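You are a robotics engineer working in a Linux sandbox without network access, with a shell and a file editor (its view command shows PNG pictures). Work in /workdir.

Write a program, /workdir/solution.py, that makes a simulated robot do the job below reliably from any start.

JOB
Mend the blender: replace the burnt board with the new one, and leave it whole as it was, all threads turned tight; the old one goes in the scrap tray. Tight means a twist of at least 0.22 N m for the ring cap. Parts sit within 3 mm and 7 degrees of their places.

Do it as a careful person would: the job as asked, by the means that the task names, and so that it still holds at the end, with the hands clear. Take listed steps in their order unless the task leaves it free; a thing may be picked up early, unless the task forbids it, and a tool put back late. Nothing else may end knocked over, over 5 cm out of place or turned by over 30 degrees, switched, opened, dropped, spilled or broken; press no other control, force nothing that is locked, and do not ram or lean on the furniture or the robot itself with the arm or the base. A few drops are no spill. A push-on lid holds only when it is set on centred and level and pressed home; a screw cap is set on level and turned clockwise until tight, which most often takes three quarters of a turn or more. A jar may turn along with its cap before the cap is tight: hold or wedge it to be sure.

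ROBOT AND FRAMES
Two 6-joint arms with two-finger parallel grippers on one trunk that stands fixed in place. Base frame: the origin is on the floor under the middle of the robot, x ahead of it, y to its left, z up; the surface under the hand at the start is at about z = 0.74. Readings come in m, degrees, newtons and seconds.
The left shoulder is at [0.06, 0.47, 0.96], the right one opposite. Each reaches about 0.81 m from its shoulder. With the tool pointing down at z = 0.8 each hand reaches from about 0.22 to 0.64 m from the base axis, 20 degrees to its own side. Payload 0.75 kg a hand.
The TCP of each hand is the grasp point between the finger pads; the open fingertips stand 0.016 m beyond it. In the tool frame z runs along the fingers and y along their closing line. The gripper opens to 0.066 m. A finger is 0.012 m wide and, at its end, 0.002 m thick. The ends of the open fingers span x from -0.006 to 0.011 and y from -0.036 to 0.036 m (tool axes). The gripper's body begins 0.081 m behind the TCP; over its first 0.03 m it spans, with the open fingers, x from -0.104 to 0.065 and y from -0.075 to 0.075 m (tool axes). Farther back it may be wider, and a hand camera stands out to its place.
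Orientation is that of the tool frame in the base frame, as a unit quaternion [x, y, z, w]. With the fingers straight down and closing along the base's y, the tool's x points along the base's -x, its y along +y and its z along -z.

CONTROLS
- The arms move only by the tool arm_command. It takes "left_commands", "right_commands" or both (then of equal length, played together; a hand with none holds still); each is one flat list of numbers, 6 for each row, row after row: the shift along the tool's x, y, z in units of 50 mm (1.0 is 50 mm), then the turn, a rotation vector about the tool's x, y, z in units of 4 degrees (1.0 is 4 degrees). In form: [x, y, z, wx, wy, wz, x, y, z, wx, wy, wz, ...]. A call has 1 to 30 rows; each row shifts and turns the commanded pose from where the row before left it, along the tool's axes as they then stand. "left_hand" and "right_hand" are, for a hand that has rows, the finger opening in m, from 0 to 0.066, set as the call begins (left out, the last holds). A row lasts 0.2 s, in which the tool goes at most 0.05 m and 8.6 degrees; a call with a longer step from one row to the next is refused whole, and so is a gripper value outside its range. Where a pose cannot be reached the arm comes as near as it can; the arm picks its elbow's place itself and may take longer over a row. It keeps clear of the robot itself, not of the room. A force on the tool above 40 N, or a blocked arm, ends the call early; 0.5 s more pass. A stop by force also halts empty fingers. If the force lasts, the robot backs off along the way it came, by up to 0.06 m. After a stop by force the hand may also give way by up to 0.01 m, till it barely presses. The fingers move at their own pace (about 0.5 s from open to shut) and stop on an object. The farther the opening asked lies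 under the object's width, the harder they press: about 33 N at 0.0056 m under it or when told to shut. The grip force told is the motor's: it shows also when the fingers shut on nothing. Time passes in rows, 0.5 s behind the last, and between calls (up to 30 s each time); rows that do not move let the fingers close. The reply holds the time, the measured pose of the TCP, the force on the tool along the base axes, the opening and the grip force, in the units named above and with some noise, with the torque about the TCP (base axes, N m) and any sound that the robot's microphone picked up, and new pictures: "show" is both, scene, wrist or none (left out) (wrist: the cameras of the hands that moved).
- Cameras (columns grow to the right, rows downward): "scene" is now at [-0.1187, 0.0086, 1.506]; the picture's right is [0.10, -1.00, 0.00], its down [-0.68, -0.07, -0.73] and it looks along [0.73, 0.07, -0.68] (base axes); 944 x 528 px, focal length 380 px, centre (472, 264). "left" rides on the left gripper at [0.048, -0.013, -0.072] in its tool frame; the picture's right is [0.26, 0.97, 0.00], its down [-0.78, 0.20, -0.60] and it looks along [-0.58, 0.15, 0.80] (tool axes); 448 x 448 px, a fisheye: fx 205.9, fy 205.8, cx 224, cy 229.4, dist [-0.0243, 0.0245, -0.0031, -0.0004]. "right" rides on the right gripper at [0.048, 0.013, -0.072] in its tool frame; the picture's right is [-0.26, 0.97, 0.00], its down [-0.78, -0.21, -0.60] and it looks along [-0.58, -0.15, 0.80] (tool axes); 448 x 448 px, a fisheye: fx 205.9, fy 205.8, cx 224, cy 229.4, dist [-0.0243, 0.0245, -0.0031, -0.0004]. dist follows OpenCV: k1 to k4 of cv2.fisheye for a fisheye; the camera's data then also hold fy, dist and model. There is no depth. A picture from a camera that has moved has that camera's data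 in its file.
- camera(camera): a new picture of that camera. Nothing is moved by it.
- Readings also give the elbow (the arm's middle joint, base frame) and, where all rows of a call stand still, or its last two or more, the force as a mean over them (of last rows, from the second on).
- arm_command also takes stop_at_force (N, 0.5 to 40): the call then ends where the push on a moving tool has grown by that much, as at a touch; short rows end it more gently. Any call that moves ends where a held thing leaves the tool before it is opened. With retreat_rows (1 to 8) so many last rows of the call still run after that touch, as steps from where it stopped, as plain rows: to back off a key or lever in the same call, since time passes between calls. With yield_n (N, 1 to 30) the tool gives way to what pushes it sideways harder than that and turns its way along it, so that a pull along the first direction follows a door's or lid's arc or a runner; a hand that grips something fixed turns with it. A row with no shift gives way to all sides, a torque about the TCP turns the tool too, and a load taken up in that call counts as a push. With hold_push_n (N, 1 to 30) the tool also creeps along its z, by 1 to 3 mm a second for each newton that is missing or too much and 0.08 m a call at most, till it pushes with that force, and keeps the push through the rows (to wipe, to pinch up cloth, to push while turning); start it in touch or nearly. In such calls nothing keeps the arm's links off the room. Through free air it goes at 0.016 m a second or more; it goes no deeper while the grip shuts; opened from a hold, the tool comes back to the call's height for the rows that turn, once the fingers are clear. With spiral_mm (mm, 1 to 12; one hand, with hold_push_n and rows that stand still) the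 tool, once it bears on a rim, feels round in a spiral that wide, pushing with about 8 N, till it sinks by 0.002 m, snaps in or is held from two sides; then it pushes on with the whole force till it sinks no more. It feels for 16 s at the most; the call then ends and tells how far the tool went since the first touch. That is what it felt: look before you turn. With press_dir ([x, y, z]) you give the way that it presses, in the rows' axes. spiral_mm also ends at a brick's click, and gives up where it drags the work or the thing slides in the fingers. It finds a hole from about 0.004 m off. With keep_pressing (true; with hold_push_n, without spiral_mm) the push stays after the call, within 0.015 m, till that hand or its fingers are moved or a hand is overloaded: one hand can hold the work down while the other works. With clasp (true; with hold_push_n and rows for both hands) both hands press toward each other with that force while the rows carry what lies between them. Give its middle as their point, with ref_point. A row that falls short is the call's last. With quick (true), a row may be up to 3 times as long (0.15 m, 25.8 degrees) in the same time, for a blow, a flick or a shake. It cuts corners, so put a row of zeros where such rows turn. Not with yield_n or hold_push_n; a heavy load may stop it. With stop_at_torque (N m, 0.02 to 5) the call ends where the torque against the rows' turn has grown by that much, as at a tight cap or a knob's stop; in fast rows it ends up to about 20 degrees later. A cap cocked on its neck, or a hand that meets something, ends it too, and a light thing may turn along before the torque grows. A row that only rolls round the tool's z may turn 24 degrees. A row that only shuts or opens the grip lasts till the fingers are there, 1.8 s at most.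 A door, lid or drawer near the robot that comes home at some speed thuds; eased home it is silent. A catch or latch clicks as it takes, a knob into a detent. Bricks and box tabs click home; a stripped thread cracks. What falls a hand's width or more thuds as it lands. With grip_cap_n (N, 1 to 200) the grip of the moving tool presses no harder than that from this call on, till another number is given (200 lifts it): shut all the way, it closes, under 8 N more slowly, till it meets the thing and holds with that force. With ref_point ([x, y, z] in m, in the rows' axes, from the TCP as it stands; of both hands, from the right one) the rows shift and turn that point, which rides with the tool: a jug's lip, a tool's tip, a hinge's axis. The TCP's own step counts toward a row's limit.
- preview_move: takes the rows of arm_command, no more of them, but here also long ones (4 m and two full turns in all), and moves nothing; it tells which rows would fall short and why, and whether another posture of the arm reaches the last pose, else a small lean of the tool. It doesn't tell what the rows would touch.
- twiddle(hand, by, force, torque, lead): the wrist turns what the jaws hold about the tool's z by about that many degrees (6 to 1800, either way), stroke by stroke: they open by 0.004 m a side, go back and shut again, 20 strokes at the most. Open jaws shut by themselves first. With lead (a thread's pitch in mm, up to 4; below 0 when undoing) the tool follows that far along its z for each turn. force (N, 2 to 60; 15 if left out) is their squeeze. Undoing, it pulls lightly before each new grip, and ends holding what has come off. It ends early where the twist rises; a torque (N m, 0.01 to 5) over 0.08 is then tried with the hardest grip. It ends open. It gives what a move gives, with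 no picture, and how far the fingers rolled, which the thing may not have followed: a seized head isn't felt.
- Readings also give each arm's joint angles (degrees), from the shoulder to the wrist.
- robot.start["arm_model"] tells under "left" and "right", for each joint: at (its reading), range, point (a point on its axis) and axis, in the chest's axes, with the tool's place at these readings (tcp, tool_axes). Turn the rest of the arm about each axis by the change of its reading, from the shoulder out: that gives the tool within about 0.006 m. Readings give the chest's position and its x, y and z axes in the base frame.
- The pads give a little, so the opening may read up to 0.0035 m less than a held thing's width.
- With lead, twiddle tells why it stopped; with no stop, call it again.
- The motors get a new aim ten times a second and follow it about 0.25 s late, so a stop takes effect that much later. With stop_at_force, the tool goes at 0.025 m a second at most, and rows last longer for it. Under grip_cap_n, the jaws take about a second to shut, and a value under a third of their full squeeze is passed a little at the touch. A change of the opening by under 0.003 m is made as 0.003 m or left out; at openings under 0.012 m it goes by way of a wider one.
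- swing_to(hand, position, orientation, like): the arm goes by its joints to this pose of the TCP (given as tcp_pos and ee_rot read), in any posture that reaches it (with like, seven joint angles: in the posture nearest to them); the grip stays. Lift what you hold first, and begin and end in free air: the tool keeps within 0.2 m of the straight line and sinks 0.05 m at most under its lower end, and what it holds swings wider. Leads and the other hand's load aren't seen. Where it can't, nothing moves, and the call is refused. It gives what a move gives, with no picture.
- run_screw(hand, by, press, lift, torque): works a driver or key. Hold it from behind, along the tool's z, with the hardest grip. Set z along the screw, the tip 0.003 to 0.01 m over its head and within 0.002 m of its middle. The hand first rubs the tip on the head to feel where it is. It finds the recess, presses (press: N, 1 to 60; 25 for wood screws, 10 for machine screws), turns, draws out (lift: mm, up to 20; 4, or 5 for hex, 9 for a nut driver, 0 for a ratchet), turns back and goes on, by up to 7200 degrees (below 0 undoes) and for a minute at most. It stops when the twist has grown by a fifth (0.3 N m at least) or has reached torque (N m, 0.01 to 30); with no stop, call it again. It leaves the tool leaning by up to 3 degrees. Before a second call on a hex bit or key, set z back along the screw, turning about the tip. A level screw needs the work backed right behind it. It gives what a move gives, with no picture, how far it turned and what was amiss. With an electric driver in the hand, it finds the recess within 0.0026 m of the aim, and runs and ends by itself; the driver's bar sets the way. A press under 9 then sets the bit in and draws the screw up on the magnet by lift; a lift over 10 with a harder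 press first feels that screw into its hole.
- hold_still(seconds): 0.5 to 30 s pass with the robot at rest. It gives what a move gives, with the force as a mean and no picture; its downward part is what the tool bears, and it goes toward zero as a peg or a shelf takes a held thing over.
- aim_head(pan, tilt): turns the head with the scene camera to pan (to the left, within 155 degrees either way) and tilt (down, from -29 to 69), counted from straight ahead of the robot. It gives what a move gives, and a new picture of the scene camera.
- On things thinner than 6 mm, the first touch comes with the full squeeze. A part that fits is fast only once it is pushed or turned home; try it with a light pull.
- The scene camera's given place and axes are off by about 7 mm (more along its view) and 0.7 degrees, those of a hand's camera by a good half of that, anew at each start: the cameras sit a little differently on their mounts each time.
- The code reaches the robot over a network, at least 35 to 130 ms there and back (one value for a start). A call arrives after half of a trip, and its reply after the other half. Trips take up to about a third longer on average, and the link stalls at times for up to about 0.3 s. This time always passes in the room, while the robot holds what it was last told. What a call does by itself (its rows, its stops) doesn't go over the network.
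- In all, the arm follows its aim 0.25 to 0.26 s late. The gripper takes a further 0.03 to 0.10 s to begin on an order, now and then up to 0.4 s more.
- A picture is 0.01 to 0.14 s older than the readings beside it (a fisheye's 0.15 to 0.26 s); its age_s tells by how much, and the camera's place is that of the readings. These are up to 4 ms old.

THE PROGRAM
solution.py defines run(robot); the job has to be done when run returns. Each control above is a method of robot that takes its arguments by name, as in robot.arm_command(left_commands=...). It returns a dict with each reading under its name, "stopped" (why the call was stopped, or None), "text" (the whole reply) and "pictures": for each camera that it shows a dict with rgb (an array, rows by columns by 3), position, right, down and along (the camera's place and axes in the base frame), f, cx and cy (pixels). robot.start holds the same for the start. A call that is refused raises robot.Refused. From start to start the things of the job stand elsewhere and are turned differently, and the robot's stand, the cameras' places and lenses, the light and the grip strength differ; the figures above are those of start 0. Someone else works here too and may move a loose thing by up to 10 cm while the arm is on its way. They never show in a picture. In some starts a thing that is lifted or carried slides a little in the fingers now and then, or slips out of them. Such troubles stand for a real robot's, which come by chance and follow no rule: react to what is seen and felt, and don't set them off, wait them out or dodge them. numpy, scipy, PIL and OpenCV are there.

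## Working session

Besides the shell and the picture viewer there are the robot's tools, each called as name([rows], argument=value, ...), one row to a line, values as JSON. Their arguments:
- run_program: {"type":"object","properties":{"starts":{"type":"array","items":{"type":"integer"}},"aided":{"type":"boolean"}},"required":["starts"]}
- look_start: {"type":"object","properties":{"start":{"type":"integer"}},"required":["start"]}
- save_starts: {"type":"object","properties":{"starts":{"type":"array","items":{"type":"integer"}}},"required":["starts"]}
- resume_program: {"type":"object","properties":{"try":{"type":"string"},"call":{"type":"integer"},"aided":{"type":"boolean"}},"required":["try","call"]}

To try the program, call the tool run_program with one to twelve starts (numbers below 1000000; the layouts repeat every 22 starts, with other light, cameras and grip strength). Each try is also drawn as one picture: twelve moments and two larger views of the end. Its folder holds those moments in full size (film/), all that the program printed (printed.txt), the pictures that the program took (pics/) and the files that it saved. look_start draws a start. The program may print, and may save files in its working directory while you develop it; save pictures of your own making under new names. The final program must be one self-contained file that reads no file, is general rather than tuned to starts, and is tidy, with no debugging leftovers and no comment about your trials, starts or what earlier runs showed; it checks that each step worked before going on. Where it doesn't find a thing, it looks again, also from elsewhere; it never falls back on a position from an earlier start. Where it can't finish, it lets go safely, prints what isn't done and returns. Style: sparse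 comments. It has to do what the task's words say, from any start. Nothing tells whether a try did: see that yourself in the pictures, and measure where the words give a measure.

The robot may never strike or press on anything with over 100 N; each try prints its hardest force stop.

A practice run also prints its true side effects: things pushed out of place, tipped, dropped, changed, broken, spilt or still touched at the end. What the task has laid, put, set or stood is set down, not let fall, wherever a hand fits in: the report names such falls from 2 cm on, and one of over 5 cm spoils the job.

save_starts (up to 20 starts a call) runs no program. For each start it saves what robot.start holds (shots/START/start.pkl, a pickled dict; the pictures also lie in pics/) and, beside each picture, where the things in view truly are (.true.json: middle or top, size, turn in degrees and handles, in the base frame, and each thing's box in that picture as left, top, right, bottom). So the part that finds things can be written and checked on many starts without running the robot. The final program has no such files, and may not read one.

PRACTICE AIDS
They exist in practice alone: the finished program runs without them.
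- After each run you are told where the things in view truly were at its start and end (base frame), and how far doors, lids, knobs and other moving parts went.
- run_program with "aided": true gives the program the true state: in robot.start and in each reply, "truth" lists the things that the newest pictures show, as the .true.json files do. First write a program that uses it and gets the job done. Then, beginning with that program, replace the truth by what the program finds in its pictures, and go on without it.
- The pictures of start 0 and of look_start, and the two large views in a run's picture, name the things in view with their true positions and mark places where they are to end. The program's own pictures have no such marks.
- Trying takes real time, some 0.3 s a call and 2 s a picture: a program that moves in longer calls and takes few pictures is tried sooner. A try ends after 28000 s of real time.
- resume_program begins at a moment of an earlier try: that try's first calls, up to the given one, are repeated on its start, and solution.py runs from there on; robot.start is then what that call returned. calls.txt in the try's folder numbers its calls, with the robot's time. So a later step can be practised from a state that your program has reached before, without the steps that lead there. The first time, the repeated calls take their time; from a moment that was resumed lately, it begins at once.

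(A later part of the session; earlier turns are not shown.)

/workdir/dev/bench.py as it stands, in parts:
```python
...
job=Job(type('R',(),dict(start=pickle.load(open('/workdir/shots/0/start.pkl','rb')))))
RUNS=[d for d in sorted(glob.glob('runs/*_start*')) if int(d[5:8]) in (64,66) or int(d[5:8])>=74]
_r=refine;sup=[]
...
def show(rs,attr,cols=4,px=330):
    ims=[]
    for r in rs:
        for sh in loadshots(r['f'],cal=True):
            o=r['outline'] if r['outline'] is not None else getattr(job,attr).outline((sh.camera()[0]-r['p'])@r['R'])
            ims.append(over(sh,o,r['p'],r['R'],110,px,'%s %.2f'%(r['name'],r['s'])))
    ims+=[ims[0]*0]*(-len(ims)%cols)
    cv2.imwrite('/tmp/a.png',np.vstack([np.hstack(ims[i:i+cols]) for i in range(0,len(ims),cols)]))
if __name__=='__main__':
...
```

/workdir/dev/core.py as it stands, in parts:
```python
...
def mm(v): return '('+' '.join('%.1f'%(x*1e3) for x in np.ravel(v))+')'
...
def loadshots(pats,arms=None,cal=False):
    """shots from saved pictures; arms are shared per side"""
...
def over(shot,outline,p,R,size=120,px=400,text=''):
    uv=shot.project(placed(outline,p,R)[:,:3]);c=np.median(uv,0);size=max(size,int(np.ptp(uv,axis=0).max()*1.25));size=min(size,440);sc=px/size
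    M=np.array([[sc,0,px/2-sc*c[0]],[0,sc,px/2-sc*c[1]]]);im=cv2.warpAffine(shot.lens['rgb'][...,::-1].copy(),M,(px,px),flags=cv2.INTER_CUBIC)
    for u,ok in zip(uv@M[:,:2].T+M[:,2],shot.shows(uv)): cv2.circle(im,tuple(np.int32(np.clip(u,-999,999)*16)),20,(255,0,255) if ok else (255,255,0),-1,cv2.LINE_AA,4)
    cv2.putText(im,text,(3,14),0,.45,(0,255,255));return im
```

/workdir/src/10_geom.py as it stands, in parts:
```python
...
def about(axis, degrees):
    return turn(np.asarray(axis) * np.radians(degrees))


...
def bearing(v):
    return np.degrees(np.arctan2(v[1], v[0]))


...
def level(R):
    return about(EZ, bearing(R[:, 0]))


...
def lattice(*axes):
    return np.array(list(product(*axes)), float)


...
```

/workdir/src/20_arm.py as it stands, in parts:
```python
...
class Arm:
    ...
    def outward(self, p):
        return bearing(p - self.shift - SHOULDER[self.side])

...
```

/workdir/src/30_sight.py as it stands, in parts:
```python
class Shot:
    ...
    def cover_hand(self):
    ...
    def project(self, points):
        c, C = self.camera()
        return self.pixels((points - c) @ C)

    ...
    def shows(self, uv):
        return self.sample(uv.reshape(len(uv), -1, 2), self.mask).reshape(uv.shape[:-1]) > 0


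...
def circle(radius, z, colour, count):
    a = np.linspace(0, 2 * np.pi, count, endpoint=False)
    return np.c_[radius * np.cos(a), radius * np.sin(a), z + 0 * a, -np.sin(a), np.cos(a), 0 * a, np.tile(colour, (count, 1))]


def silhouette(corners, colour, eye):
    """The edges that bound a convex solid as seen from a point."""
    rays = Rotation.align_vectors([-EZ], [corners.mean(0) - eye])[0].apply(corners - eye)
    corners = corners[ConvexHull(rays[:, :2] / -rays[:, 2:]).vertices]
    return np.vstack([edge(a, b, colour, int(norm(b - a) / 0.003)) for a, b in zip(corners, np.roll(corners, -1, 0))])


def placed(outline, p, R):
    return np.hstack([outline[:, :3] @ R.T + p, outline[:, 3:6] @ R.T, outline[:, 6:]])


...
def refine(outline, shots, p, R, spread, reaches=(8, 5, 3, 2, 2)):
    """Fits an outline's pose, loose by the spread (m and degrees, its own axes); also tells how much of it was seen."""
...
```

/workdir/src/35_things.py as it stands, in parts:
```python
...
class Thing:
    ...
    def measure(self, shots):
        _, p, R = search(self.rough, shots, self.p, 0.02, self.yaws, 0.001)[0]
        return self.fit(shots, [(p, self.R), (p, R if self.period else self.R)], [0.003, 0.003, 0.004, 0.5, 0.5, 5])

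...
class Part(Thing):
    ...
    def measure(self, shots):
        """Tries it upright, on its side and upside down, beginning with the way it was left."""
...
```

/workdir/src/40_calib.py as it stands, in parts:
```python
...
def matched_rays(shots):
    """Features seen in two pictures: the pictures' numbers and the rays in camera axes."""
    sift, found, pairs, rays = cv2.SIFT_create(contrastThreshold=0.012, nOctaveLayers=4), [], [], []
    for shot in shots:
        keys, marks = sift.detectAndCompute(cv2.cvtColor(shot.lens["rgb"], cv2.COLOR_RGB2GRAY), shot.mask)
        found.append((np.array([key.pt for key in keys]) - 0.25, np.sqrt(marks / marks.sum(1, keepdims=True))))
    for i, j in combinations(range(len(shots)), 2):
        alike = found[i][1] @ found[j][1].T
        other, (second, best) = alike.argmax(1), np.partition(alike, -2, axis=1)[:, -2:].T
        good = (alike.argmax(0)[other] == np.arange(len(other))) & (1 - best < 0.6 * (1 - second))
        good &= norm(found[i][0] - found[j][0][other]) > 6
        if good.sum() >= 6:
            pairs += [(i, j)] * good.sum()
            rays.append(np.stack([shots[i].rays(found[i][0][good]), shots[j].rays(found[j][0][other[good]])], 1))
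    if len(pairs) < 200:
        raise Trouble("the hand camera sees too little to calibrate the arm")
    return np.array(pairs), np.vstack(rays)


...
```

```bash
cd /workdir && sed -n '260,393p' runs/074_start11/log.txt | grep "line ->\|grip ->\|take knob\|refine\|pull" | cut -c1-170 | sed -n 2,60p; for d in runs/06[46]_* runs/074_*; do echo -n "$(basename $d): "; sed -n '/CHECKPOINT remove_knob/,/CHECKPOINT remove_ring/p' $d/log.txt | awk '/^refine/{if($2>m)m=$2} /^grip -> r \(0,\)/{printf "sup %s w %s ",m,$5;m=0} /^take knob/{printf "tilt %s | ",$(NF-3)} END{print ""}'; done
```

```text
    refine 0.88 moved (0.1 -0.1 -0.5) [-0. -0. -0.]
grip -> r (0.066,) 0.0659 0.1N
line -> r (437.9 131.0 844.1) err (-0.2 -0.5 1.5) F [-7.3, -10.5, 6.4] Tz 0.06
refine 0.28 moved (0.2 -0.4 0.2) [ 0.   0.1 -1. ]
refine 0.21 moved (-2.3 0.2 2.6) [ 0.  -0.  -2.3]
refine 0.27 moved (-2.5 1.8 1.2) [-0.  -0.1 -1. ]
refine 0.14 moved (-2.5 1.6 -1.0) [ 0.  -0.1  0.5]
refine 0.18 moved (-0.1 1.8 0.7) [ 0.  -0.  -1.9]
refine 0.24 moved (-10.6 2.1 3.0) [-0.  -0.2  1.7]
line -> r (455.4 155.7 844.9) err (-0.5 0.2 0.4) F [-8.8, -10.7, 6.0] Tz -0.02
line -> r (469.9 176.1 844.9) err (-4.1 2.5 0.3) F [-12.5, -14.2, 6.1] Tz 0.04
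grip -> r (0,) 0.0524 32.8N
take knob (472.5 182.1 966.5)[yaw -34.9 z [ 0.  0. 90.]] TRUE [0.478, 0.18, 0.961] yaw -90.0 tilt 4 z [0.953, 0.969]
  grip -> l (0.0556,) 0.0559 0.1N
  line -> l (475.1 180.4 1006.0) err (0.3 -0.0 -2.7) F [8.7, -6.4, 3.8] Tz 0.00
    refine 0.14 moved (-0.8 1.4 0.1) [ 0. -0. -0.]
grip -> l (0.066,) 0.0658 0.0N
line -> l (475.5 180.1 1014.0) err (0.0 -0.1 0.6) F [-12.5, 8.3, -4.5] Tz 0.01
grip -> r (0.066,) 0.0659 0.0N
line -> r (429.2 118.8 844.1) err (0.6 -0.1 -1.8) F [7.8, 9.6, -8.4] Tz 0.11
    grip -> l (0.066,) 0.0658 0.0N
    refine 0.91 moved (0.1 0.0 0.6) [-0. -0. -0.]
grip -> r (0.066,) 0.0659 0.0N
line -> r (437.9 131.0 844.1) err (0.5 -1.1 1.6) F [-7.8, -9.7, 4.9] Tz -0.05
refine 0.28 moved (-0.4 -1.9 1.0) [ 0.   0.  -1.2]
refine 0.22 moved (-2.5 1.0 2.7) [ 0.  -0.  -0.8]
refine 0.29 moved (-2.0 4.2 1.1) [-0.1 -0.1 -1.4]
refine 0.19 moved (-2.9 1.9 -1.7) [ 0.  -0.1  1. ]
refine 0.23 moved (4.1 -0.2 1.2) [ 0.   0.  -1.8]
refine 0.23 moved (-8.7 -5.3 -0.4) [ 0. -0. -1.]
line -> r (455.4 155.7 844.9) err (0.4 0.1 -0.1) F [-8.2, -12.9, 5.4] Tz 0.03
line -> r (469.9 176.1 844.9) err (-4.9 3.7 0.7) F [-11.1, -14.2, 6.1] Tz 0.05
grip -> r (0,) 0.0554 33.0N
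take knob (472.7 182.2 967.1)[yaw -34.9 z [ 0.  0. 90.]] TRUE [0.476, 0.168, 0.96] yaw -91.0 tilt 2 z [0.953, 0.968]
  grip -> l (0.0556,) 0.0559 0.1N
  line -> l (475.6 180.1 1006.6) err (1.0 0.3 -0.5) F [0.8, -0.7, 3.1] Tz -0.04
    refine 0.93 moved (4.8 -1.2 0.1) [ 0.  0. -0.]
  line -> l (480.7 178.7 992.7) err (-0.2 -0.7 -2.3) F [-9.3, 5.6, -2.0] Tz -0.04
    line -> l (480.7 178.7 987.4) err (-0.8 -0.1 -2.8) F [3.0, -2.3, 2.7] Tz -0.04
    line -> l (480.7 178.7 981.6) err (-0.5 0.1 1.1) F [-0.3, 0.2, 2.8] Tz -0.05
    line -> l (480.8 178.7 978.6) err (0.2 0.5 -2.4) F [3.5, -3.3, 4.0] Tz -0.01
    line -> l (480.7 178.7 974.7) err (0.3 0.0 -0.9) F [4.1, -2.1, 3.3] Tz -0.04
  grip -> l (0,) 0.0365 33.6N
pull_off knob grasp (0.2 0.0 -2.8)
  line -> l (480.8 178.7 975.8) err (-0.0 -0.1 0.1) F [-1.9, 1.9, -5.7] Tz 0.03
  line -> l (480.8 178.7 990.8) err (-0.2 0.3 -1.9) F [-8.3, 6.0, -3.9] Tz -0.01
  line -> l (480.8 178.7 990.8) err (-0.0 0.3 -1.7) F [-8.6, 6.3, -4.7] Tz 0.02
  line -> l (480.8 179.0 1010.1) err (0.0 -0.3 0.8) F [-12.8, 8.6, -5.5] Tz 0.00
pull_off -> True knob (477.4 181.0 967.2)[yaw -34.9 z [-0.  0. 90.]] TRUE [0.474, 0.169, 0.996] yaw -91.0 tilt 1 z [0.989, 1.003] grasp (0.2 0.0 -2.8)
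    refine 0.24 moved (-1.0 -0.7 1.5) [-0.  -0.1 -0. ]
    refine 0.29 moved (-3.6 -0.8 0.1) [-0. -0.  0.]
    refine 0.72 moved (1.3 0.2 -1.8) [-0.  -0.3 -0. ]
    refine 0.65 moved (-1.8 -0.4 0.8) [-0.  -0.4 -0. ]
  line -> l (496.6 581.8 779.3) err (-0.7 0.5 -0.1) F [1.8, 0.3, 4.7] Tz -0.05
    line -> l (496.5 581.8 776.3) err (-1.5 -0.0 -0.7) F [-3.7, -0.9, 3.8] Tz -0.05
    line -> l (496.5 581.8 772.6) err (-0.5 -0.4 -0.9) F [-4.1, -1.1, 3.3] Tz -0.03
    line -> l (496.5 581.8 768.8) err (0.5 -0.3 0.2) F [-0.8, -0.5, 3.4] Tz 0.05
    line -> l (496.6 581.8 765.8) err (0.1 -0.0 1.6) F [-5.2, -1.5, 5.8] Tz 0.05
    line -> l (496.6 581.8 762.8) err (1.8 0.6 2.6) F [-3.2, -0.6, 6.2] Tz -0.05
064_start0: sup 0.38 w 0.0553 tilt 0 | 
064_start10: sup 0.54 w 0.0552 tilt 0 | 
064_start2: sup 0.43 w 0.0551 tilt 0 | 
064_start5: sup 0.52 w 0.0551 tilt 0 | 
064_start6: sup 0.44 w 0.0552 tilt 0 | 
064_start8: sup 0.41 w 0.0556 tilt 0 | 
066_start11: tilt 0 | tilt 0 | tilt 0 | tilt 0 | 
066_start13: sup 0.49 w 0.0553 tilt 0 | 
066_start14: sup 0.43 w 0.0551 tilt 0 | 
066_start15: sup 0.55 w 0.0554 tilt 0 | 
066_start16: sup 0.50 w 0.0556 tilt 0 | 
066_start18: sup 0.50 w 0.0552 tilt 0 | 
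066_start23: sup 0.47 w 0.0552 tilt 0 | 
066_start25: sup 0.37 w 0.0554 tilt 1 | 
066_start29: sup 0.49 w 0.0555 tilt 0 | 
066_start31: sup 0.43 w 0.0552 tilt 0 | 
066_start34: sup 0.37 w 0.0542 tilt 1 | 
066_start39: sup 0.44 w 0.0555 tilt 0 | 
074_start11: sup 0.28 w 0.0524 tilt 4 | sup 0.29 w 0.0554 tilt 2 | 
074_start19: sup 0.47 w 0.0553 tilt 0 | 
074_start4: sup 0.34 w 0.0552 tilt 0 | 
074_start44: sup 0.44 w 0.0551 tilt 0 | 
074_start45: sup 0.42 w 0.0552 tilt 0 | 
074_start46: sup 0.49 w 0.0552 tilt 0 | 
074_start47: sup 0.46 w 0.0554 tilt 1 | 
074_start49: sup 0.46 w 0.0553 tilt 0 | 
074_start51: sup 0.49 w 0.0554 tilt 0 | 
074_start53: sup 0.50 w 0.0554 tilt 0 | 
074_start56: sup 0.41 w 0.0558 tilt 1 | 
074_start61: sup 0.52 w 0.0558 tilt 0 | 
```

```bash
cd /workdir && cat > dev/t_hold.py <<'E'
import sys;sys.path.insert(0,'dev')
from core import *
ims=[]
for f in sys.argv[1:]:
    sh=loadshots(f'runs/{f}/p*_right_holdbody.pkl',cal=True)[0];foot,R0,_=sh.things['blender'];az=sh.arm.outward(foot)
    outline=np.vstack([NEST, placed(SEAM, 0, R0.T @ about(EZ, az))])
    s,p,R=max((refine(outline, [sh], foot + shift, R0, [0.006, 0.006, 0.004, 0.3, 0.3, 2], (10, 6, 3, 2, 2)) for shift in np.vstack([np.eye(3), -np.eye(3)]) * 0.006), key=lambda fit: fit[0])
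    print(f,'%.2f'%s,mm((p-foot)@about(EZ,az)))
    im=cv2.resize(sh.lens['rgb'][:336,56:392,::-1],None,fx=1.3,fy=1.3,interpolation=cv2.INTER_CUBIC)
    for (pp,RR),c in (((foot,R0),(0,255,255)),((p,R),(255,0,255))):
        for u in sh.project(placed(outline,pp,RR)[:,:3]): cv2.circle(im,tuple(np.int32(((u-[56,0])*1.3+.15)*16)),18,c,-1,cv2.LINE_AA,4)
    cv2.putText(im,f+' %.2f'%s,(3,14),0,.5,(0,255,255));ims.append(im)
cv2.imwrite('/tmp/a.png',np.vstack([np.hstack(ims[i:i+3]) for i in range(0,len(ims),3)]))
E
python dev/t_hold.py 074_start11 074_start4 066_start25 066_start34 064_start0 066_start15
```

```text
074_start11 0.28 (3.3 -5.3 0.2)
074_start4 0.34 (0.1 0.4 0.7)
066_start25 0.37 (-1.1 -1.0 1.6)
066_start34 0.37 (-1.8 7.0 -2.0)
064_start0 0.38 (-0.8 1.2 1.9)
066_start15 0.55 (-1.1 0.1 0.9)
```

View /tmp/a.png

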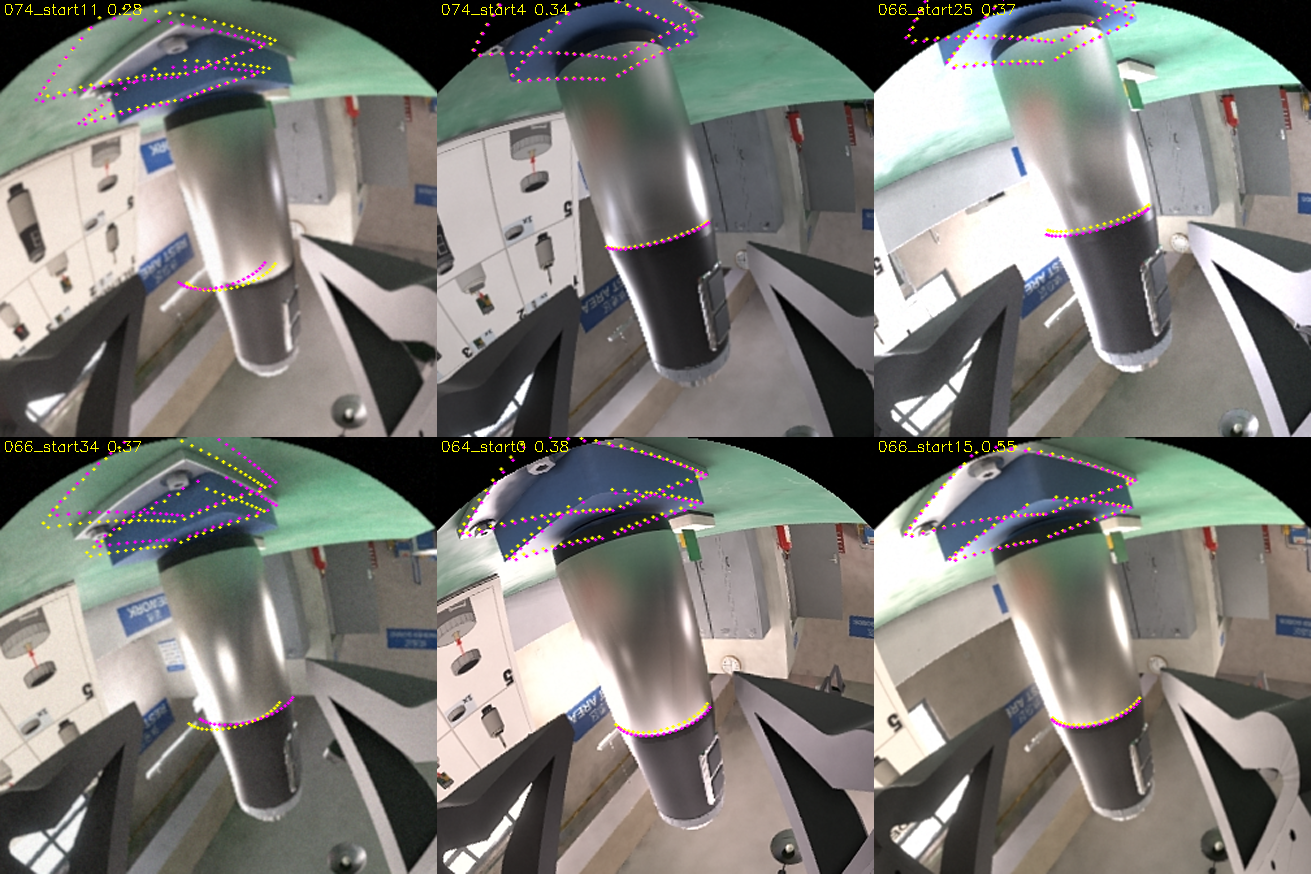

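```bash
cd /workdir && cat src/40_calib.py | sed -n 1,87p; for d in runs/06[46]_* runs/074_*; do echo -n "$(basename $d): "; sed -n '1,/CHECKPOINT stand_board/p' $d/log.txt | grep "calibrate\|^refine" | sed -n '4,6p' | sed 's/calibrate//; s/refine//; s/moved//' | tr '\n' ' ' | tr -s ' ' | cut -c1-210; done
```

```text
def finger_outline(width):
    """The edges of the fingertips that a hand camera sees, in tool axes."""
    a, b, dark = np.array([0.0086, width / 2, 0.0163]), np.array([-0.0013, width / 2, 0.0163]), [0.5, -1, 0]
    inner, outer, c = np.array([-0.345, 0.093, -1]), np.array([0.203, 0.436, -1]), a + EY * 0.0016
    one = np.vstack([edge(a - EX * 0.0012, b + EX * 0.0012, dark, 6), edge(b + inner * 0.002, b + inner * 0.03, dark, 9),
                     edge(c + outer * 0.022, c + outer * 0.002, dark, 9)])
    return np.vstack([one, one * [1, -1, 1, -1, 1, -1, 1, 1, 1]])


def find_fingers(arm, shots):
    """Shifts the hand camera to where the fingers appear as they do in the pictures."""
    shifts = lattice(*[np.arange(-0.014, 0.0141, step) for step in (0.001, 0.001, 0.002)])
    score = np.zeros(len(shifts))
    for shot in shots[:8]:
        outline = finger_outline(shot.width)
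        _, normal = trace(lambda P: shot.pixels((P - arm.eye[0]) @ arm.eye[1]), outline)
        uv = shot.pixels((outline[:, :3] - arm.eye[0] - shifts[:, None]) @ arm.eye[1])
        dark = cv2.GaussianBlur(shot.image @ np.float32(outline[0, 6:]), (0, 0), 1.2)
        score += np.tanh((shot.sample(uv + 2 * normal, dark) - shot.sample(uv - 2 * normal, dark)) / 20).mean(1)
    arm.eye = arm.eye[0] + shifts[score.argmax()], arm.eye[1]
    for shot in shots:
        shot.cover_hand()


def matched_rays(shots):
    """Features seen in two pictures: the pictures' numbers and the rays in camera axes."""
    sift, found, pairs, rays = cv2.SIFT_create(contrastThreshold=0.012, nOctaveLayers=4), [], [], []
    for shot in shots:
        keys, marks = sift.detectAndCompute(cv2.cvtColor(shot.lens["rgb"], cv2.COLOR_RGB2GRAY), shot.mask)
        found.append((np.array([key.pt for key in keys]) - 0.25, np.sqrt(marks / marks.sum(1, keepdims=True))))
    for i, j in combinations(range(len(shots)), 2):
        alike = found[i][1] @ found[j][1].T
        other, (second, best) = alike.argmax(1), np.partition(alike, -2, axis=1)[:, -2:].T
        good = (alike.argmax(0)[other] == np.arange(len(other))) & (1 - best < 0.6 * (1 - second))
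        good &= norm(found[i][0] - found[j][0][other]) > 6
        if good.sum() >= 6:
            pairs += [(i, j)] * good.sum()
            rays.append(np.stack([shots[i].rays(found[i][0][good]), shots[j].rays(found[j][0][other[good]])], 1))
    if len(pairs) < 200:
        raise Trouble("the hand camera sees too little to calibrate the arm")
    return np.array(pairs), np.vstack(rays)


def calibrate(arm, shots):
    """Fits joint offsets and camera mount so that the pictures agree; returns points seen in them."""
    find_fingers(arm, shots)
    pairs, rays = matched_rays(shots)
    outlines = [finger_outline(shot.width) for shot in shots]
    eye, spread = arm.eye, np.r_[0.012, 0.012, 0.07, 0.07, 0.07, [0.003] * 3, [0.008] * 3, 0.3, 0.01]

    def crossings():
        """By how many pixels matched rays miss each other, where they meet, and whether that is well defined."""
        c, C = map(np.array, zip(*[shot.camera() for shot in shots]))
        c, w = c[pairs], np.einsum("nkij,nkj->nki", C[pairs], rays)
        across, normal = np.cross((c[:, 1] - c[:, 0])[:, None], w), np.cross(w[:, 0], w[:, 1])
        depth = (across[:, ::-1] * normal[:, None]).sum(2) / norm(normal)[:, None]**2
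        return ((across[:, 0] * w[:, 1]).sum(1) / norm(norm(across)) * shots[0].lens["f"],
                (c + w * depth[..., None]).mean(1), (norm(normal) > 0.25) & (depth.min(1) > 0.05) & (depth.max(1) < 0.6))

    def in_hand(points):
        return shots[0].pixels((points - arm.eye[0]) @ arm.eye[1])

    def misfit(x):
        arm.offset[1:], arm.eye, arm.shift[2] = x[:5], (eye[0] + x[5:8], turn(x[8:11]) @ eye[1]), x[12]
        gaps, cloud, _ = crossings()
        return np.r_[gaps, (cloud[on_table, 2] - TABLE) / 0.003, ((in_hand(points) - seen) * normals).sum(1) + x[11],
                     0.5 * x / spread]

    x, on_table = np.r_[arm.offset[1:], np.zeros(7), arm.shift[2]], []
    for scale, band in ((6, 0), (2, 0.025), (1, 0.008), (0.6, 0.005), (0.5, 0)):
        rows = []
        for shot, outline in zip(shots, outlines):
            uv, normal = trace(in_hand, outline)
            uv, strength = nearest_edges(shot, uv, normal, outline[:, 6:], min(scale + 1.5, 4))
            rows.append(np.hstack([outline[:, :3], uv, normal])[strength > 8])
        points, seen, normals = np.hsplit(np.vstack(rows), [3, 5])
        x = least_squares(misfit, x, loss="cauchy", f_scale=scale, x_scale=spread, max_nfev=25).x
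        agree = abs(misfit(x)[:len(pairs)]) < 3 * scale
        pairs, rays = pairs[agree], rays[agree]
        _, cloud, sure = crossings()
        on_table = np.flatnonzero(sure & (abs(cloud[:, 2] - TABLE) < band))
        on_table = on_table[np.unique((cloud[on_table, :2] / 0.025).round(), axis=0, return_index=True)[1]]
    if len(pairs) < 250:
        raise Trouble(f"the {arm.side} arm could not be calibrated")
    return cloud[sure]


064_start0:  [ 0. -0.3 0.1 -0.4 -2. 2. ] (0.0 0.0 -1.8) (50.9 15.6 -70.9) 839 0.59 (-0.2 1.3 -1.9) [ 0.1 -0.2 -5.7] 0.59 (0.0 0.1 -0.1) [ 0.1 -0.2 -0. ] 
064_start10:  [ 0. 0.2 0.1 2. 1.4 -1.2] (0.0 0.0 3.8) (47.7 10.3 -73.5) 263 0.64 (-0.6 2.9 -2.3) [-0.1 0. -5.9] 0.64 (0.0 0.1 -0.1) [-0.1 0. -0. ] 
064_start2:  [ 0. -0.4 -0.2 0.3 1.1 1.2] (0.0 0.0 -4.6) (48.3 19.0 -67.1) 300 0.55 (2.4 3.3 -2.5) [-0.1 -0.4 -5.7] 0.55 (0.1 0.3 -0.2) [-0.1 -0.4 -0.1] 
064_start5:  [ 0. 0.5 -0.2 2.1 2.1 -1.3] (0.0 0.0 4.6) (45.9 11.4 -70.0) 249 0.61 (0.0 1.2 -2.1) [-0.2 0.3 -5.5] 0.60 (0.0 0.1 -0.1) [-0.2 0.2 -0. ] 
064_start6:  [ 0. 0.2 -0.1 -0.4 0.8 -0.3] (0.0 0.0 2.3) (45.6 8.2 -70.1) 598 0.53 (1.7 -0.5 0.1) [-0.1 -0.1 -5.9] 0.52 (0.0 -0.0 0.0) [-0.1 -0.1 -0.1] 
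064_start8:  [ 0. 0.1 -0.2 -0.8 -1.1 0.4] (0.0 0.0 2.1) (50.4 15.5 -75.1) 274 0.52 (1.9 -1.0 -0.5) [-0. -0. -6.1] 0.51 (0.1 0.0 -0.0) [-0.1 -0.1 -0.1] 
066_start11:  [ 0. 0.7 -0.3 -2.9 -5. 1.9] (0.0 0.0 4.3) (53.4 13.0 -75.6) 314 0.47 (2.1 1.1 -3.0) [-0.2 -0.1 -2. ] 0.46 (0.3 -0.1 0.1) [-0.3 -0. 0.2] 
066_start13:  [ 0. 0.3 -0.2 -0.5 -1.8 0.2] (0.0 0.0 1.5) (46.7 7.3 -73.7) 376 0.68 (-0.4 1.0 -0.9) [ 0.2 -0. -5.8] 0.68 (0.0 -0.0 -0.0) [ 0.2 -0. -0.1] 
066_start14:  [ 0. 0.2 -0.3 0.6 0.4 -0.4] (0.0 0.0 -0.2) (49.9 11.7 -79.1) 233 0.62 (-0.2 2.7 -2.3) [ 0. -0.1 -5.7] 0.61 (0.0 0.1 -0.1) [ 0. -0.1 0. ] 
066_start15:  [ 0. 0.3 -0. 2.5 -2.3 0.3] (0.0 0.0 2.2) (52.0 18.3 -78.4) 1438 0.58 (-2.6 3.1 -1.2) [ 0.1 0.2 -5.1] 0.58 (0.0 0.2 -0.2) [ 0.1 0.2 -0.1] 
066_start16:  [ 0. 0.4 -0.1 -0.8 2.2 2.7] (0.0 0.0 3.3) (52.1 14.0 -78.9) 430 0.52 (0.2 -4.0 1.4) [ 0.1 -0. 4.9] 0.52 (-0.0 -0.3 0.2) [ 0.1 -0. 0.2] 
066_start18:  [ 0. -0.2 0.1 -3.4 -0.7 0.1] (0.0 0.0 -1.5) (51.2 13.5 -78.9) 666 0.66 (1.2 0.5 -0.5) [ 0.2 -0.2 -7.2] 0.66 (0.0 -0.0 -0.0) [ 0.2 -0.1 -0. ] 
066_start23:  [ 0. 0.4 0.5 0.1 -2. 1.3] (0.0 0.0 4.1) (47.9 14.4 -63.5) 543 0.58 (-1.5 0.9 -0.3) [ 0.3 0.4 -6.4] 0.58 (-0.0 0.0 -0.0) [ 0.3 0.4 -0. ] 
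066_start25:  [ 0. -0.5 -0.2 -0.3 0.5 -0.9] (0.0 0.0 -4.1) (48.1 7.9 -72.0) 455 0.60 (2.4 -0.1 -0.7) [-0.1 -0.4 -5.5] 0.60 (0.1 0.1 -0.1) [-0.1 -0.4 -0.1] 
066_start29:  [ 0. 0.4 -0.1 5. -1.1 -0.6] (0.0 0.0 3.1) (48.2 14.3 -72.2) 509 0.57 (-1.3 4.1 -2.4) [ 0.1 0.2 -4.1] 0.57 (0.0 0.2 -0.2) [ 0.1 0.2 -0. ] 
066_start31:  [ 0. 0.4 -0.4 3.3 1.1 1. ] (0.0 0.0 2.6) (50.6 9.6 -78.2) 564 0.54 (0.9 1.2 -1.8) [-0.1 -0.1 -5.4] 0.54 (0.0 0.0 -0.0) [-0.1 -0.1 -0. ] 
066_start34:  [ 0. -0.3 -0.5 0.2 1. 2.4] (0.0 0.0 -0.7) (47.5 10.9 -72.4) 376 0.46 (2.6 8.6 -4.2) [ -0.2 0.1 -11.4] 0.47 (-0.1 1.2 -0.8) [-0.2 -0. -0.6] 
066_start39:  [ 0. 0.2 -0.1 0.4 2.1 -0.8] (0.0 0.0 1.7) (46.2 11.7 -62.8) 664 0.72 (-0.6 -1.2 -0.5) [ 0. -0.1 5.6] 0.72 (-0.0 0.0 -0.0) [ 0. -0.1 0.1] 
074_start11:  [ 0. 0.5 -0.3 -2.9 -4.8 2. ] (0.0 0.0 2.4) (53.4 13.0 -75.5) 340 0.47 (2.2 2.1 -3.0) [ 0. 0.3 -2.3] 0.47 (0.2 0.3 -0.3) [0. 0.2 0.1] 
074_start19:  [ 0. -0.3 -0.2 6.2 -0.4 3.6] (0.0 0.0 0.1) (48.1 12.8 -70.0) 1150 0.52 (1.6 2.7 -2.6) [-0.3 -0.3 -4. ] 0.52 (0.0 0.1 -0.1) [-0.3 -0.3 -0. ] 
074_start4:  [ 0. 0.2 0. 2.5 -1.7 1.2] (0.0 0.0 1.4) (53.0 11.7 -66.7) 223 0.54 (2.1 4.0 -2.5) [ 0.1 0.2 -5.2] 0.54 (0.0 0.1 -0.1) [ 0.1 0.2 -0. ] 
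074_start44:  [ 0. 0. -0.2 -0.4 -2. 2. ] (0.0 0.0 1.0) (50.2 9.6 -71.5) 1146 0.55 (-0.1 -0.5 -0.0) [ 0.2 -0.2 -6. ] 0.55 (0.0 0.0 -0.0) [ 0.2 -0.2 -0.1] 
074_start45:  [ 0. 0.5 0.5 0.1 -2.1 1.3] (0.0 0.0 5.4) (50.7 15.5 -82.3) 494 0.63 (-1.0 0.2 0.1) [ 0.3 0.5 -6.5] 0.63 (0.0 -0.0 0.0) [ 0.3 0.5 -0.1] 
074_start46:  [ 0. -0.4 -0.2 0.3 1. 1.1] (0.0 0.0 -3.0) (43.5 9.5 -68.1) 298 0.58 (2.4 1.2 -1.5) [-0.2 -0.4 -6.3] 0.57 (0.0 0.1 -0.1) [-0.2 -0.4 -0. ] 
074_start47:  [ 0. -0.4 -0.4 -0.3 0.6 -0.9] (0.0 0.0 -2.8) (44.0 11.4 -69.5) 436 0.60 (0.9 -1.6 0.9) [-0.1 -0.4 -6.1] 0.60 (-0.0 -0.1 0.0) [-0.1 -0.4 -0.1] 
074_start49:  [ 0. 0.4 0.1 2. 2.1 -1.3] (0.0 0.0 1.5) (46.6 11.7 -77.6) 267 0.51 (1.1 4.7 -4.2) [-0.2 0.2 -5.5] 0.50 (0.1 0.4 -0.4) [-0.2 0.2 -0. ] 
074_start51:  [ 0. 0.2 0. 5. -1.1 -0.5] (0.0 0.0 4.6) (51.2 18.5 -75.6) 549 0.55 (-0.7 1.2 -0.4) [ 0. 0.2 -4.4] 0.55 (-0.0 -0.0 -0.0) [-0. 0.2 -0. ] 
074_start53:  [ 0. 0.2 -0.4 3.2 1.2 1. ] (0.0 0.0 -0.1) (46.1 10.0 -73.0) 708 0.56 (-0.3 3.7 -3.9) [-0.2 -0.1 -5. ] 0.55 (0.0 0.1 -0.1) [-0.3 -0.1 -0. ] 
074_start56:  [ 0. -0.2 -0.5 0.2 0.8 2.3] (0.0 0.0 -2.7) (47.8 11.6 -77.2) 366 0.41 (0.5 12.4 -6.0) [ -0.2 0.2 -11.5] 0.42 (-0.5 2.8 -1.5) [ 0. -0.1 -2. ] 
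074_start61:  [ 0. 0. -0.1 0.4 2.1 -0.9] (0.0 0.0 0.1) (47.3 13.7 -73.7) 620 0.70 (-0.6 1.5 -1.4) [ 0. -0.2 5.6] 0.70 (-0.0 0.3 -0.3) [ 0. -0.2 0.1] 
```

```bash
cd /workdir && cat > /tmp/t.py <<'E'
import sys;sys.path.insert(0,'dev')
from core import *
ims=[]
for f in sys.argv[1:]:
    shots=loadshots(f'runs/{f}/p0[012]*_right_lookaround.pkl');h=loadshots(f'runs/{f}/p*_right_holdbody.pkl',cal=True)[0]
    a=shots[0].arm;a.offset,a.shift,a.eye=h.arm.offset,h.arm.shift,h.arm.eye;p,R,_=h.things['blender'];print(f,mm(a.shift),mm(p),len(shots))
    for s in shots: s.cover_hand()
    v=[s for s in shots if s.shows(s.project(placed(WHOLE,p,R)[:,:3])).mean()>.2];print(len(v))
    v=[over(s,WHOLE,p,R,80,260,f) for s in v][:10];v+=[v[0]*0]*(10-len(v));ims+=v
cv2.imwrite('/tmp/a.png',np.vstack([np.hstack(ims[i:i+5]) for i in range(0,len(ims),5)]))
E
python /tmp/t.py 074_start11 066_start34
```

```text
074_start11 (-22.9 34.8 5.6) (473.4 181.2 765.5) 12
6
066_start34 (-1.7 11.2 4.2) (416.8 215.1 765.5) 12
4
```

View /tmp/a.png

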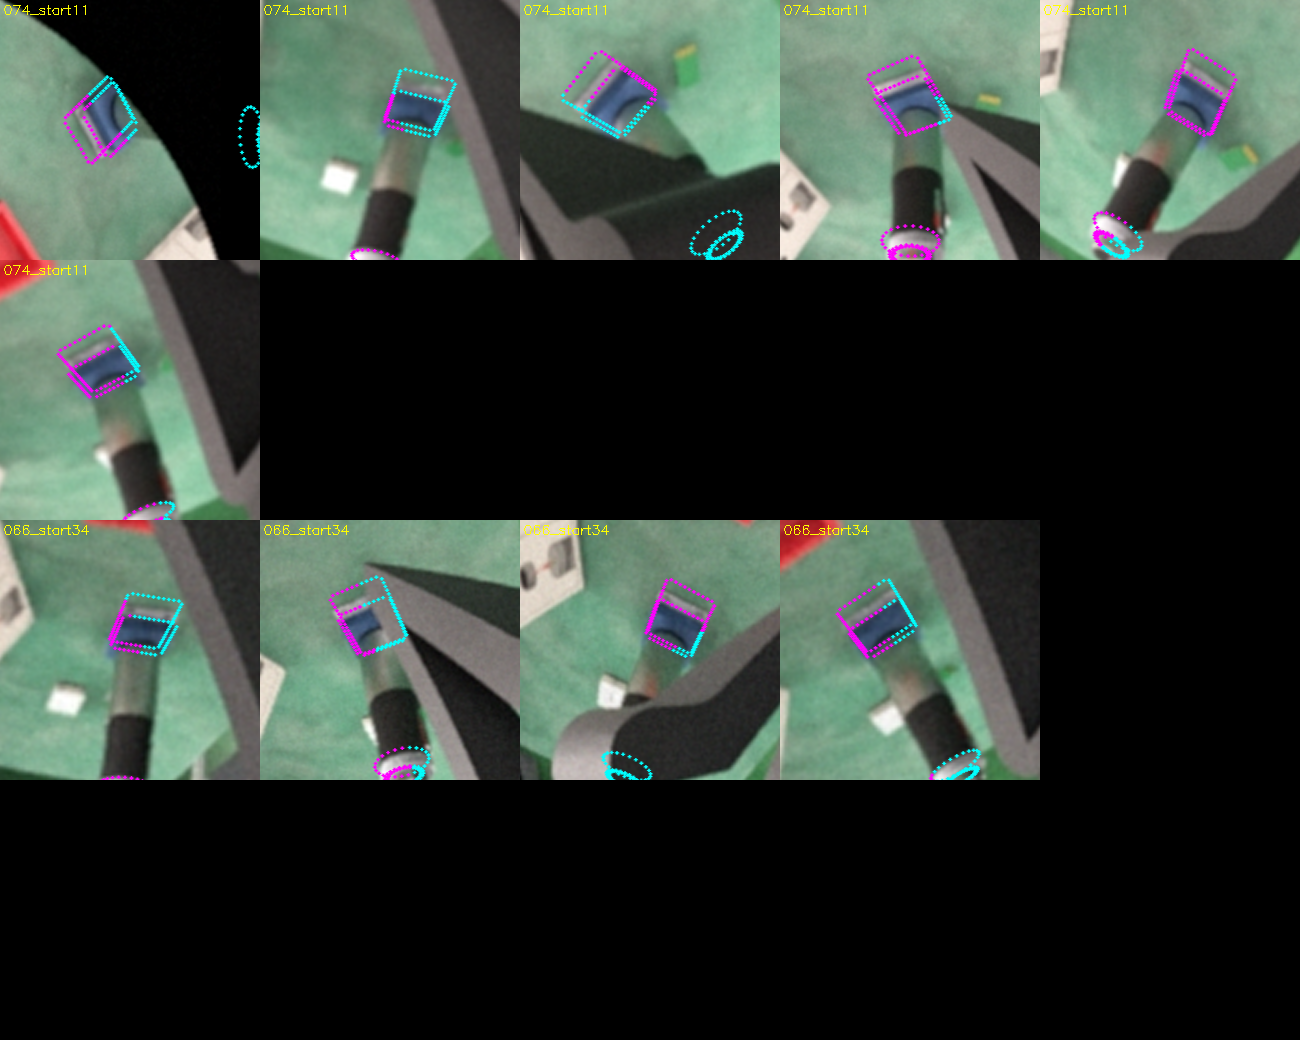

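```bash
cd /workdir && cat > dev/t_align.py <<'E'
import sys;sys.path.insert(0,'dev')
from bench import *
BLUEBOX=lattice((-0.0335,0.0335),(-0.0375,0.0375),(-0.0195,0))
SH=np.vstack([circle(0.025, SHELL_TOP-NEST_TOP, LIGHT, 16), circle(0.0283, 0.1005, LIGHT, 16)])[:,:3]
def whole(eye):
    return np.vstack([silhouette(BLUEBOX,BLUE,eye)[::2],silhouette(SH,-LIGHT,eye)[::2],WHOLE[len(NEST):]])
def one(d):
    out=[];ims=[]
    h=loadshots(f'{d}/p*_right_holdbody.pkl',cal=True);ins=loadshots(sorted(glob.glob(f'{d}/p*_left_inspect-knob.pkl'))[:2],cal=True)
    p0,R0,_=ins[0].things['blender'];job.knob.p,job.knob.R,_=ins[0].things['knob'];job.knob.measure(ins);out.append('knob '+mm(job.knob.p-p0-EZ*.2015))
    for side in('left','right'):
        shots=loadshots([f for f in sorted(glob.glob(f'{d}/p0[012]*_{side}_lookaround.pkl'))])
        ref=loadshots(sorted(glob.glob(f'{d}/p*_{side}_inspect*.pkl'))[:1],cal=True)[0].arm
        a=shots[0].arm;a.offset,a.shift,a.eye=ref.offset,ref.shift,ref.eye
        for s in shots: s.cover_hand()
        p,R=p0,R0
        for _ in range(2): s,p,R=_r(whole,shots,p,level(R),[0.008]*2+[.003, 0.3, 0.3, 8],(8,5,3,2,2))
        out.append('%s %.2f %s %.1f'%(side[0],s,mm(p-p0),bearing(R[:,0])))
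    if h:
        sh=h[0];az=sh.arm.outward(p0);outline=np.vstack([NEST, placed(SEAM, 0, R0.T @ about(EZ, az))])
        s,q,R=max((_r(outline, [sh], p + shift, R0, [0.006, 0.006, 0.004, 0.3, 0.3, 2], (10, 6, 3, 2, 2)) for shift in np.vstack([np.eye(3), -np.eye(3)]) * 0.006), key=lambda fit: fit[0])
        out.append('hold %.2f %s'%(s,mm(q-p)))
    return d[5:]+' '+' | '.join(out)
with Pool(2) as P:
    for l in P.map(one,RUNS): print(l)
E
python dev/t_align.py
```

```text
multiprocessing.pool.RemoteTraceback: 
"""
Traceback (most recent call last):
  File "/workdir/dev/t_align.py", line 17, in one
    for _ in range(2): s,p,R=_r(whole,shots,p,level(R),[0.008]*2+[.003, 0.3, 0.3, 8],(8,5,3,2,2))
                             ^^
NameError: name '_r' is not defined. Did you mean: '_'?
"""

The above exception was the direct cause of the following exception:

Traceback (most recent call last):
  File "/workdir/dev/t_align.py", line 25, in <module>
    for l in P.map(one,RUNS): print(l)
             ~~~~~^^^^^^^^^^
NameError: name '_r' is not defined
```

```bash
cd /workdir && sed -i 's/_r(/refine(/g' dev/t_align.py && python dev/t_align.py
```

```text
064_start0 knob (-0.4 0.1 0.8) | l 0.72 (-0.3 -0.7 1.2) -0.8 | r 0.73 (-0.0 -0.4 1.1) -0.1 | hold 0.40 (-1.3 0.4 0.8)
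064_start10 knob (0.5 0.3 -0.5) | l 0.70 (0.3 -0.6 0.5) 0.8 | r 0.76 (-0.3 0.9 0.4) 0.7 | hold 0.55 (-0.6 -1.0 -0.1)
064_start2 knob (0.4 -0.1 -0.0) | l 0.71 (0.3 -0.5 0.8) 0.2 | r 0.63 (-0.7 0.1 1.5) 0.4 | hold 0.43 (-0.7 0.0 0.2)
064_start5 knob (-0.6 -0.2 1.1) | l 0.68 (0.1 -0.5 1.2) -0.2 | r 0.71 (-0.2 0.7 1.0) 0.9 | hold 0.52 (-1.3 -1.5 0.3)
064_start6 knob (-0.7 0.0 -1.2) | l 0.73 (-0.3 -0.4 0.8) -0.3 | r 0.65 (-0.7 0.4 1.4) 0.5 | hold 0.43 (-1.0 -1.0 -0.4)
064_start8 knob (0.1 -1.0 0.1) | l 0.68 (-0.2 -0.6 1.1) -1.0 | r 0.67 (-0.3 0.3 1.4) -0.3 | hold 0.41 (-1.5 -0.2 -0.1)
066_start11 knob (-0.6 1.0 -0.4) | l 0.70 (0.1 -0.5 0.9) 1.6 | r 0.45 (1.3 24.8 -7.5) 2.1 | hold 0.34 (4.6 5.1 8.0)
066_start13 knob (0.0 -0.0 -0.7) | l 0.71 (-0.0 -0.2 0.6) 0.0 | r 0.74 (-0.8 -0.4 1.4) 0.7 | hold 0.49 (-0.3 -0.1 -1.7)
066_start14 knob (0.5 -0.2 0.0) | l 0.73 (-0.2 -0.2 0.6) 0.3 | r 0.71 (-0.4 0.6 0.8) 0.0 | hold 0.42 (0.1 -0.6 -1.1)
066_start15 knob (-0.2 -0.1 -0.2) | l 0.69 (-0.3 -0.7 1.1) -0.5 | r 0.66 (0.0 0.8 0.6) 0.3 | hold 0.55 (-0.7 -1.7 0.3)
066_start16 knob (0.8 -0.1 -1.3) | l 0.67 (-0.2 -0.3 0.8) -0.7 | r 0.63 (-0.2 1.8 -0.2) -1.3 | hold 0.50 (-2.2 0.3 -1.4)
066_start18 knob (-0.7 -0.5 -0.2) | l 0.68 (0.3 -0.6 0.8) -0.4 | r 0.70 (-0.4 1.1 0.8) -0.5 | hold 0.50 (-0.9 -0.1 0.1)
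066_start23 knob (-0.5 -0.2 -0.6) | l 0.70 (-0.0 -0.5 0.9) -0.3 | r 0.71 (-0.3 0.7 0.7) -0.0 | hold 0.47 (-0.1 1.0 -0.5)
066_start25 knob (-0.9 0.3 -0.4) | l 0.71 (-0.1 -0.1 0.9) 0.6 | r 0.69 (0.3 -0.0 1.5) 0.5 | hold 0.37 (-0.1 -1.3 0.2)
066_start29 knob (-2.2 -1.1 -1.4) | l 0.66 (-0.3 -0.7 1.0) -0.7 | r 0.69 (-0.1 -0.3 1.1) 1.5 | hold 0.49 (0.1 0.0 -2.2)
066_start31 knob (0.0 -0.3 -0.4) | l 0.71 (0.1 -0.4 0.6) 0.4 | r 0.62 (-0.3 1.1 1.4) 0.7 | hold 0.43 (-1.0 -1.3 -0.7)
066_start34 knob (0.6 -0.6 -0.7) | l 0.71 (-0.2 -0.3 0.4) -0.6 | r 0.51 (2.1 6.5 -2.1) -1.4 | hold 0.42 (-1.3 6.2 8.7)
066_start39 knob (-1.0 1.1 0.7) | l 0.68 (-0.4 -0.4 0.5) 1.0 | r 0.77 (-0.4 0.5 0.8) -0.4 | hold 0.44 (-1.1 0.3 -0.8)
074_start11 knob (-0.9 0.9 -0.5) | l 0.69 (0.2 -0.4 0.9) 1.4 | r 0.43 (0.6 20.6 -7.1) 1.3 | hold 0.32 (4.5 2.2 7.9)
074_start19 knob (-0.3 0.2 -0.3) | l 0.62 (0.4 -1.0 1.0) 0.3 | r 0.65 (-0.1 0.8 1.3) 2.5 | hold 0.48 (-1.5 -2.0 0.9)
074_start4 knob (0.6 -0.5 -0.8) | l 0.70 (-0.4 -0.4 0.6) 0.3 | r 0.72 (0.1 0.4 0.9) 0.0 | hold 0.34 (-0.3 0.1 -0.2)
074_start44 knob (-0.2 -0.4 0.6) | l 0.71 (-0.2 -0.8 0.9) -0.4 | r 0.69 (-0.4 -0.1 1.7) 0.6 | hold 0.44 (-0.4 -0.4 -1.1)
074_start45 knob (-0.3 -0.3 -1.0) | l 0.69 (-0.0 -0.5 0.7) 0.2 | r 0.72 (-0.4 0.1 0.6) 0.2 | hold 0.42 (-0.6 0.0 -0.8)
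074_start46 knob (0.9 -0.1 -0.8) | l 0.76 (-0.2 -0.5 0.4) 0.1 | r 0.73 (-0.4 -0.0 1.3) 0.3 | hold 0.49 (-1.4 -0.0 -0.2)
074_start47 knob (-1.6 0.8 -0.3) | l 0.74 (-0.3 -0.4 0.9) 0.4 | r 0.68 (0.2 0.6 1.2) 0.0 | hold 0.46 (0.4 -1.5 0.5)
074_start49 knob (-0.9 -0.3 -0.1) | l 0.66 (0.2 -0.3 1.1) 0.2 | r 0.61 (-0.0 1.3 1.5) 0.9 | hold 0.45 (-1.1 -1.0 -0.9)
074_start51 knob (-2.7 -0.5 0.4) | l 0.69 (-0.4 -0.6 1.1) -1.0 | r 0.72 (-0.5 0.4 0.3) 1.8 | hold 0.49 (-0.2 -0.9 0.1)
074_start53 knob (-0.4 -0.0 0.2) | l 0.72 (0.1 -0.4 0.5) 0.3 | r 0.65 (-0.5 0.5 1.7) 1.3 | hold 0.50 (-1.5 -0.2 0.5)
074_start56 knob (0.2 -0.6 -0.2) | l 0.73 (-0.2 -0.2 0.5) -0.6 | r 0.50 (2.8 6.8 -2.7) -0.9 | hold 0.40 (-1.0 1.4 9.7)
074_start61 knob (-0.8 0.8 -0.6) | l 0.65 (-0.5 -0.9 0.8) 0.8 | r 0.77 (-0.3 0.3 1.5) -0.6 | hold 0.51 (-1.4 -0.7 0.1)
```

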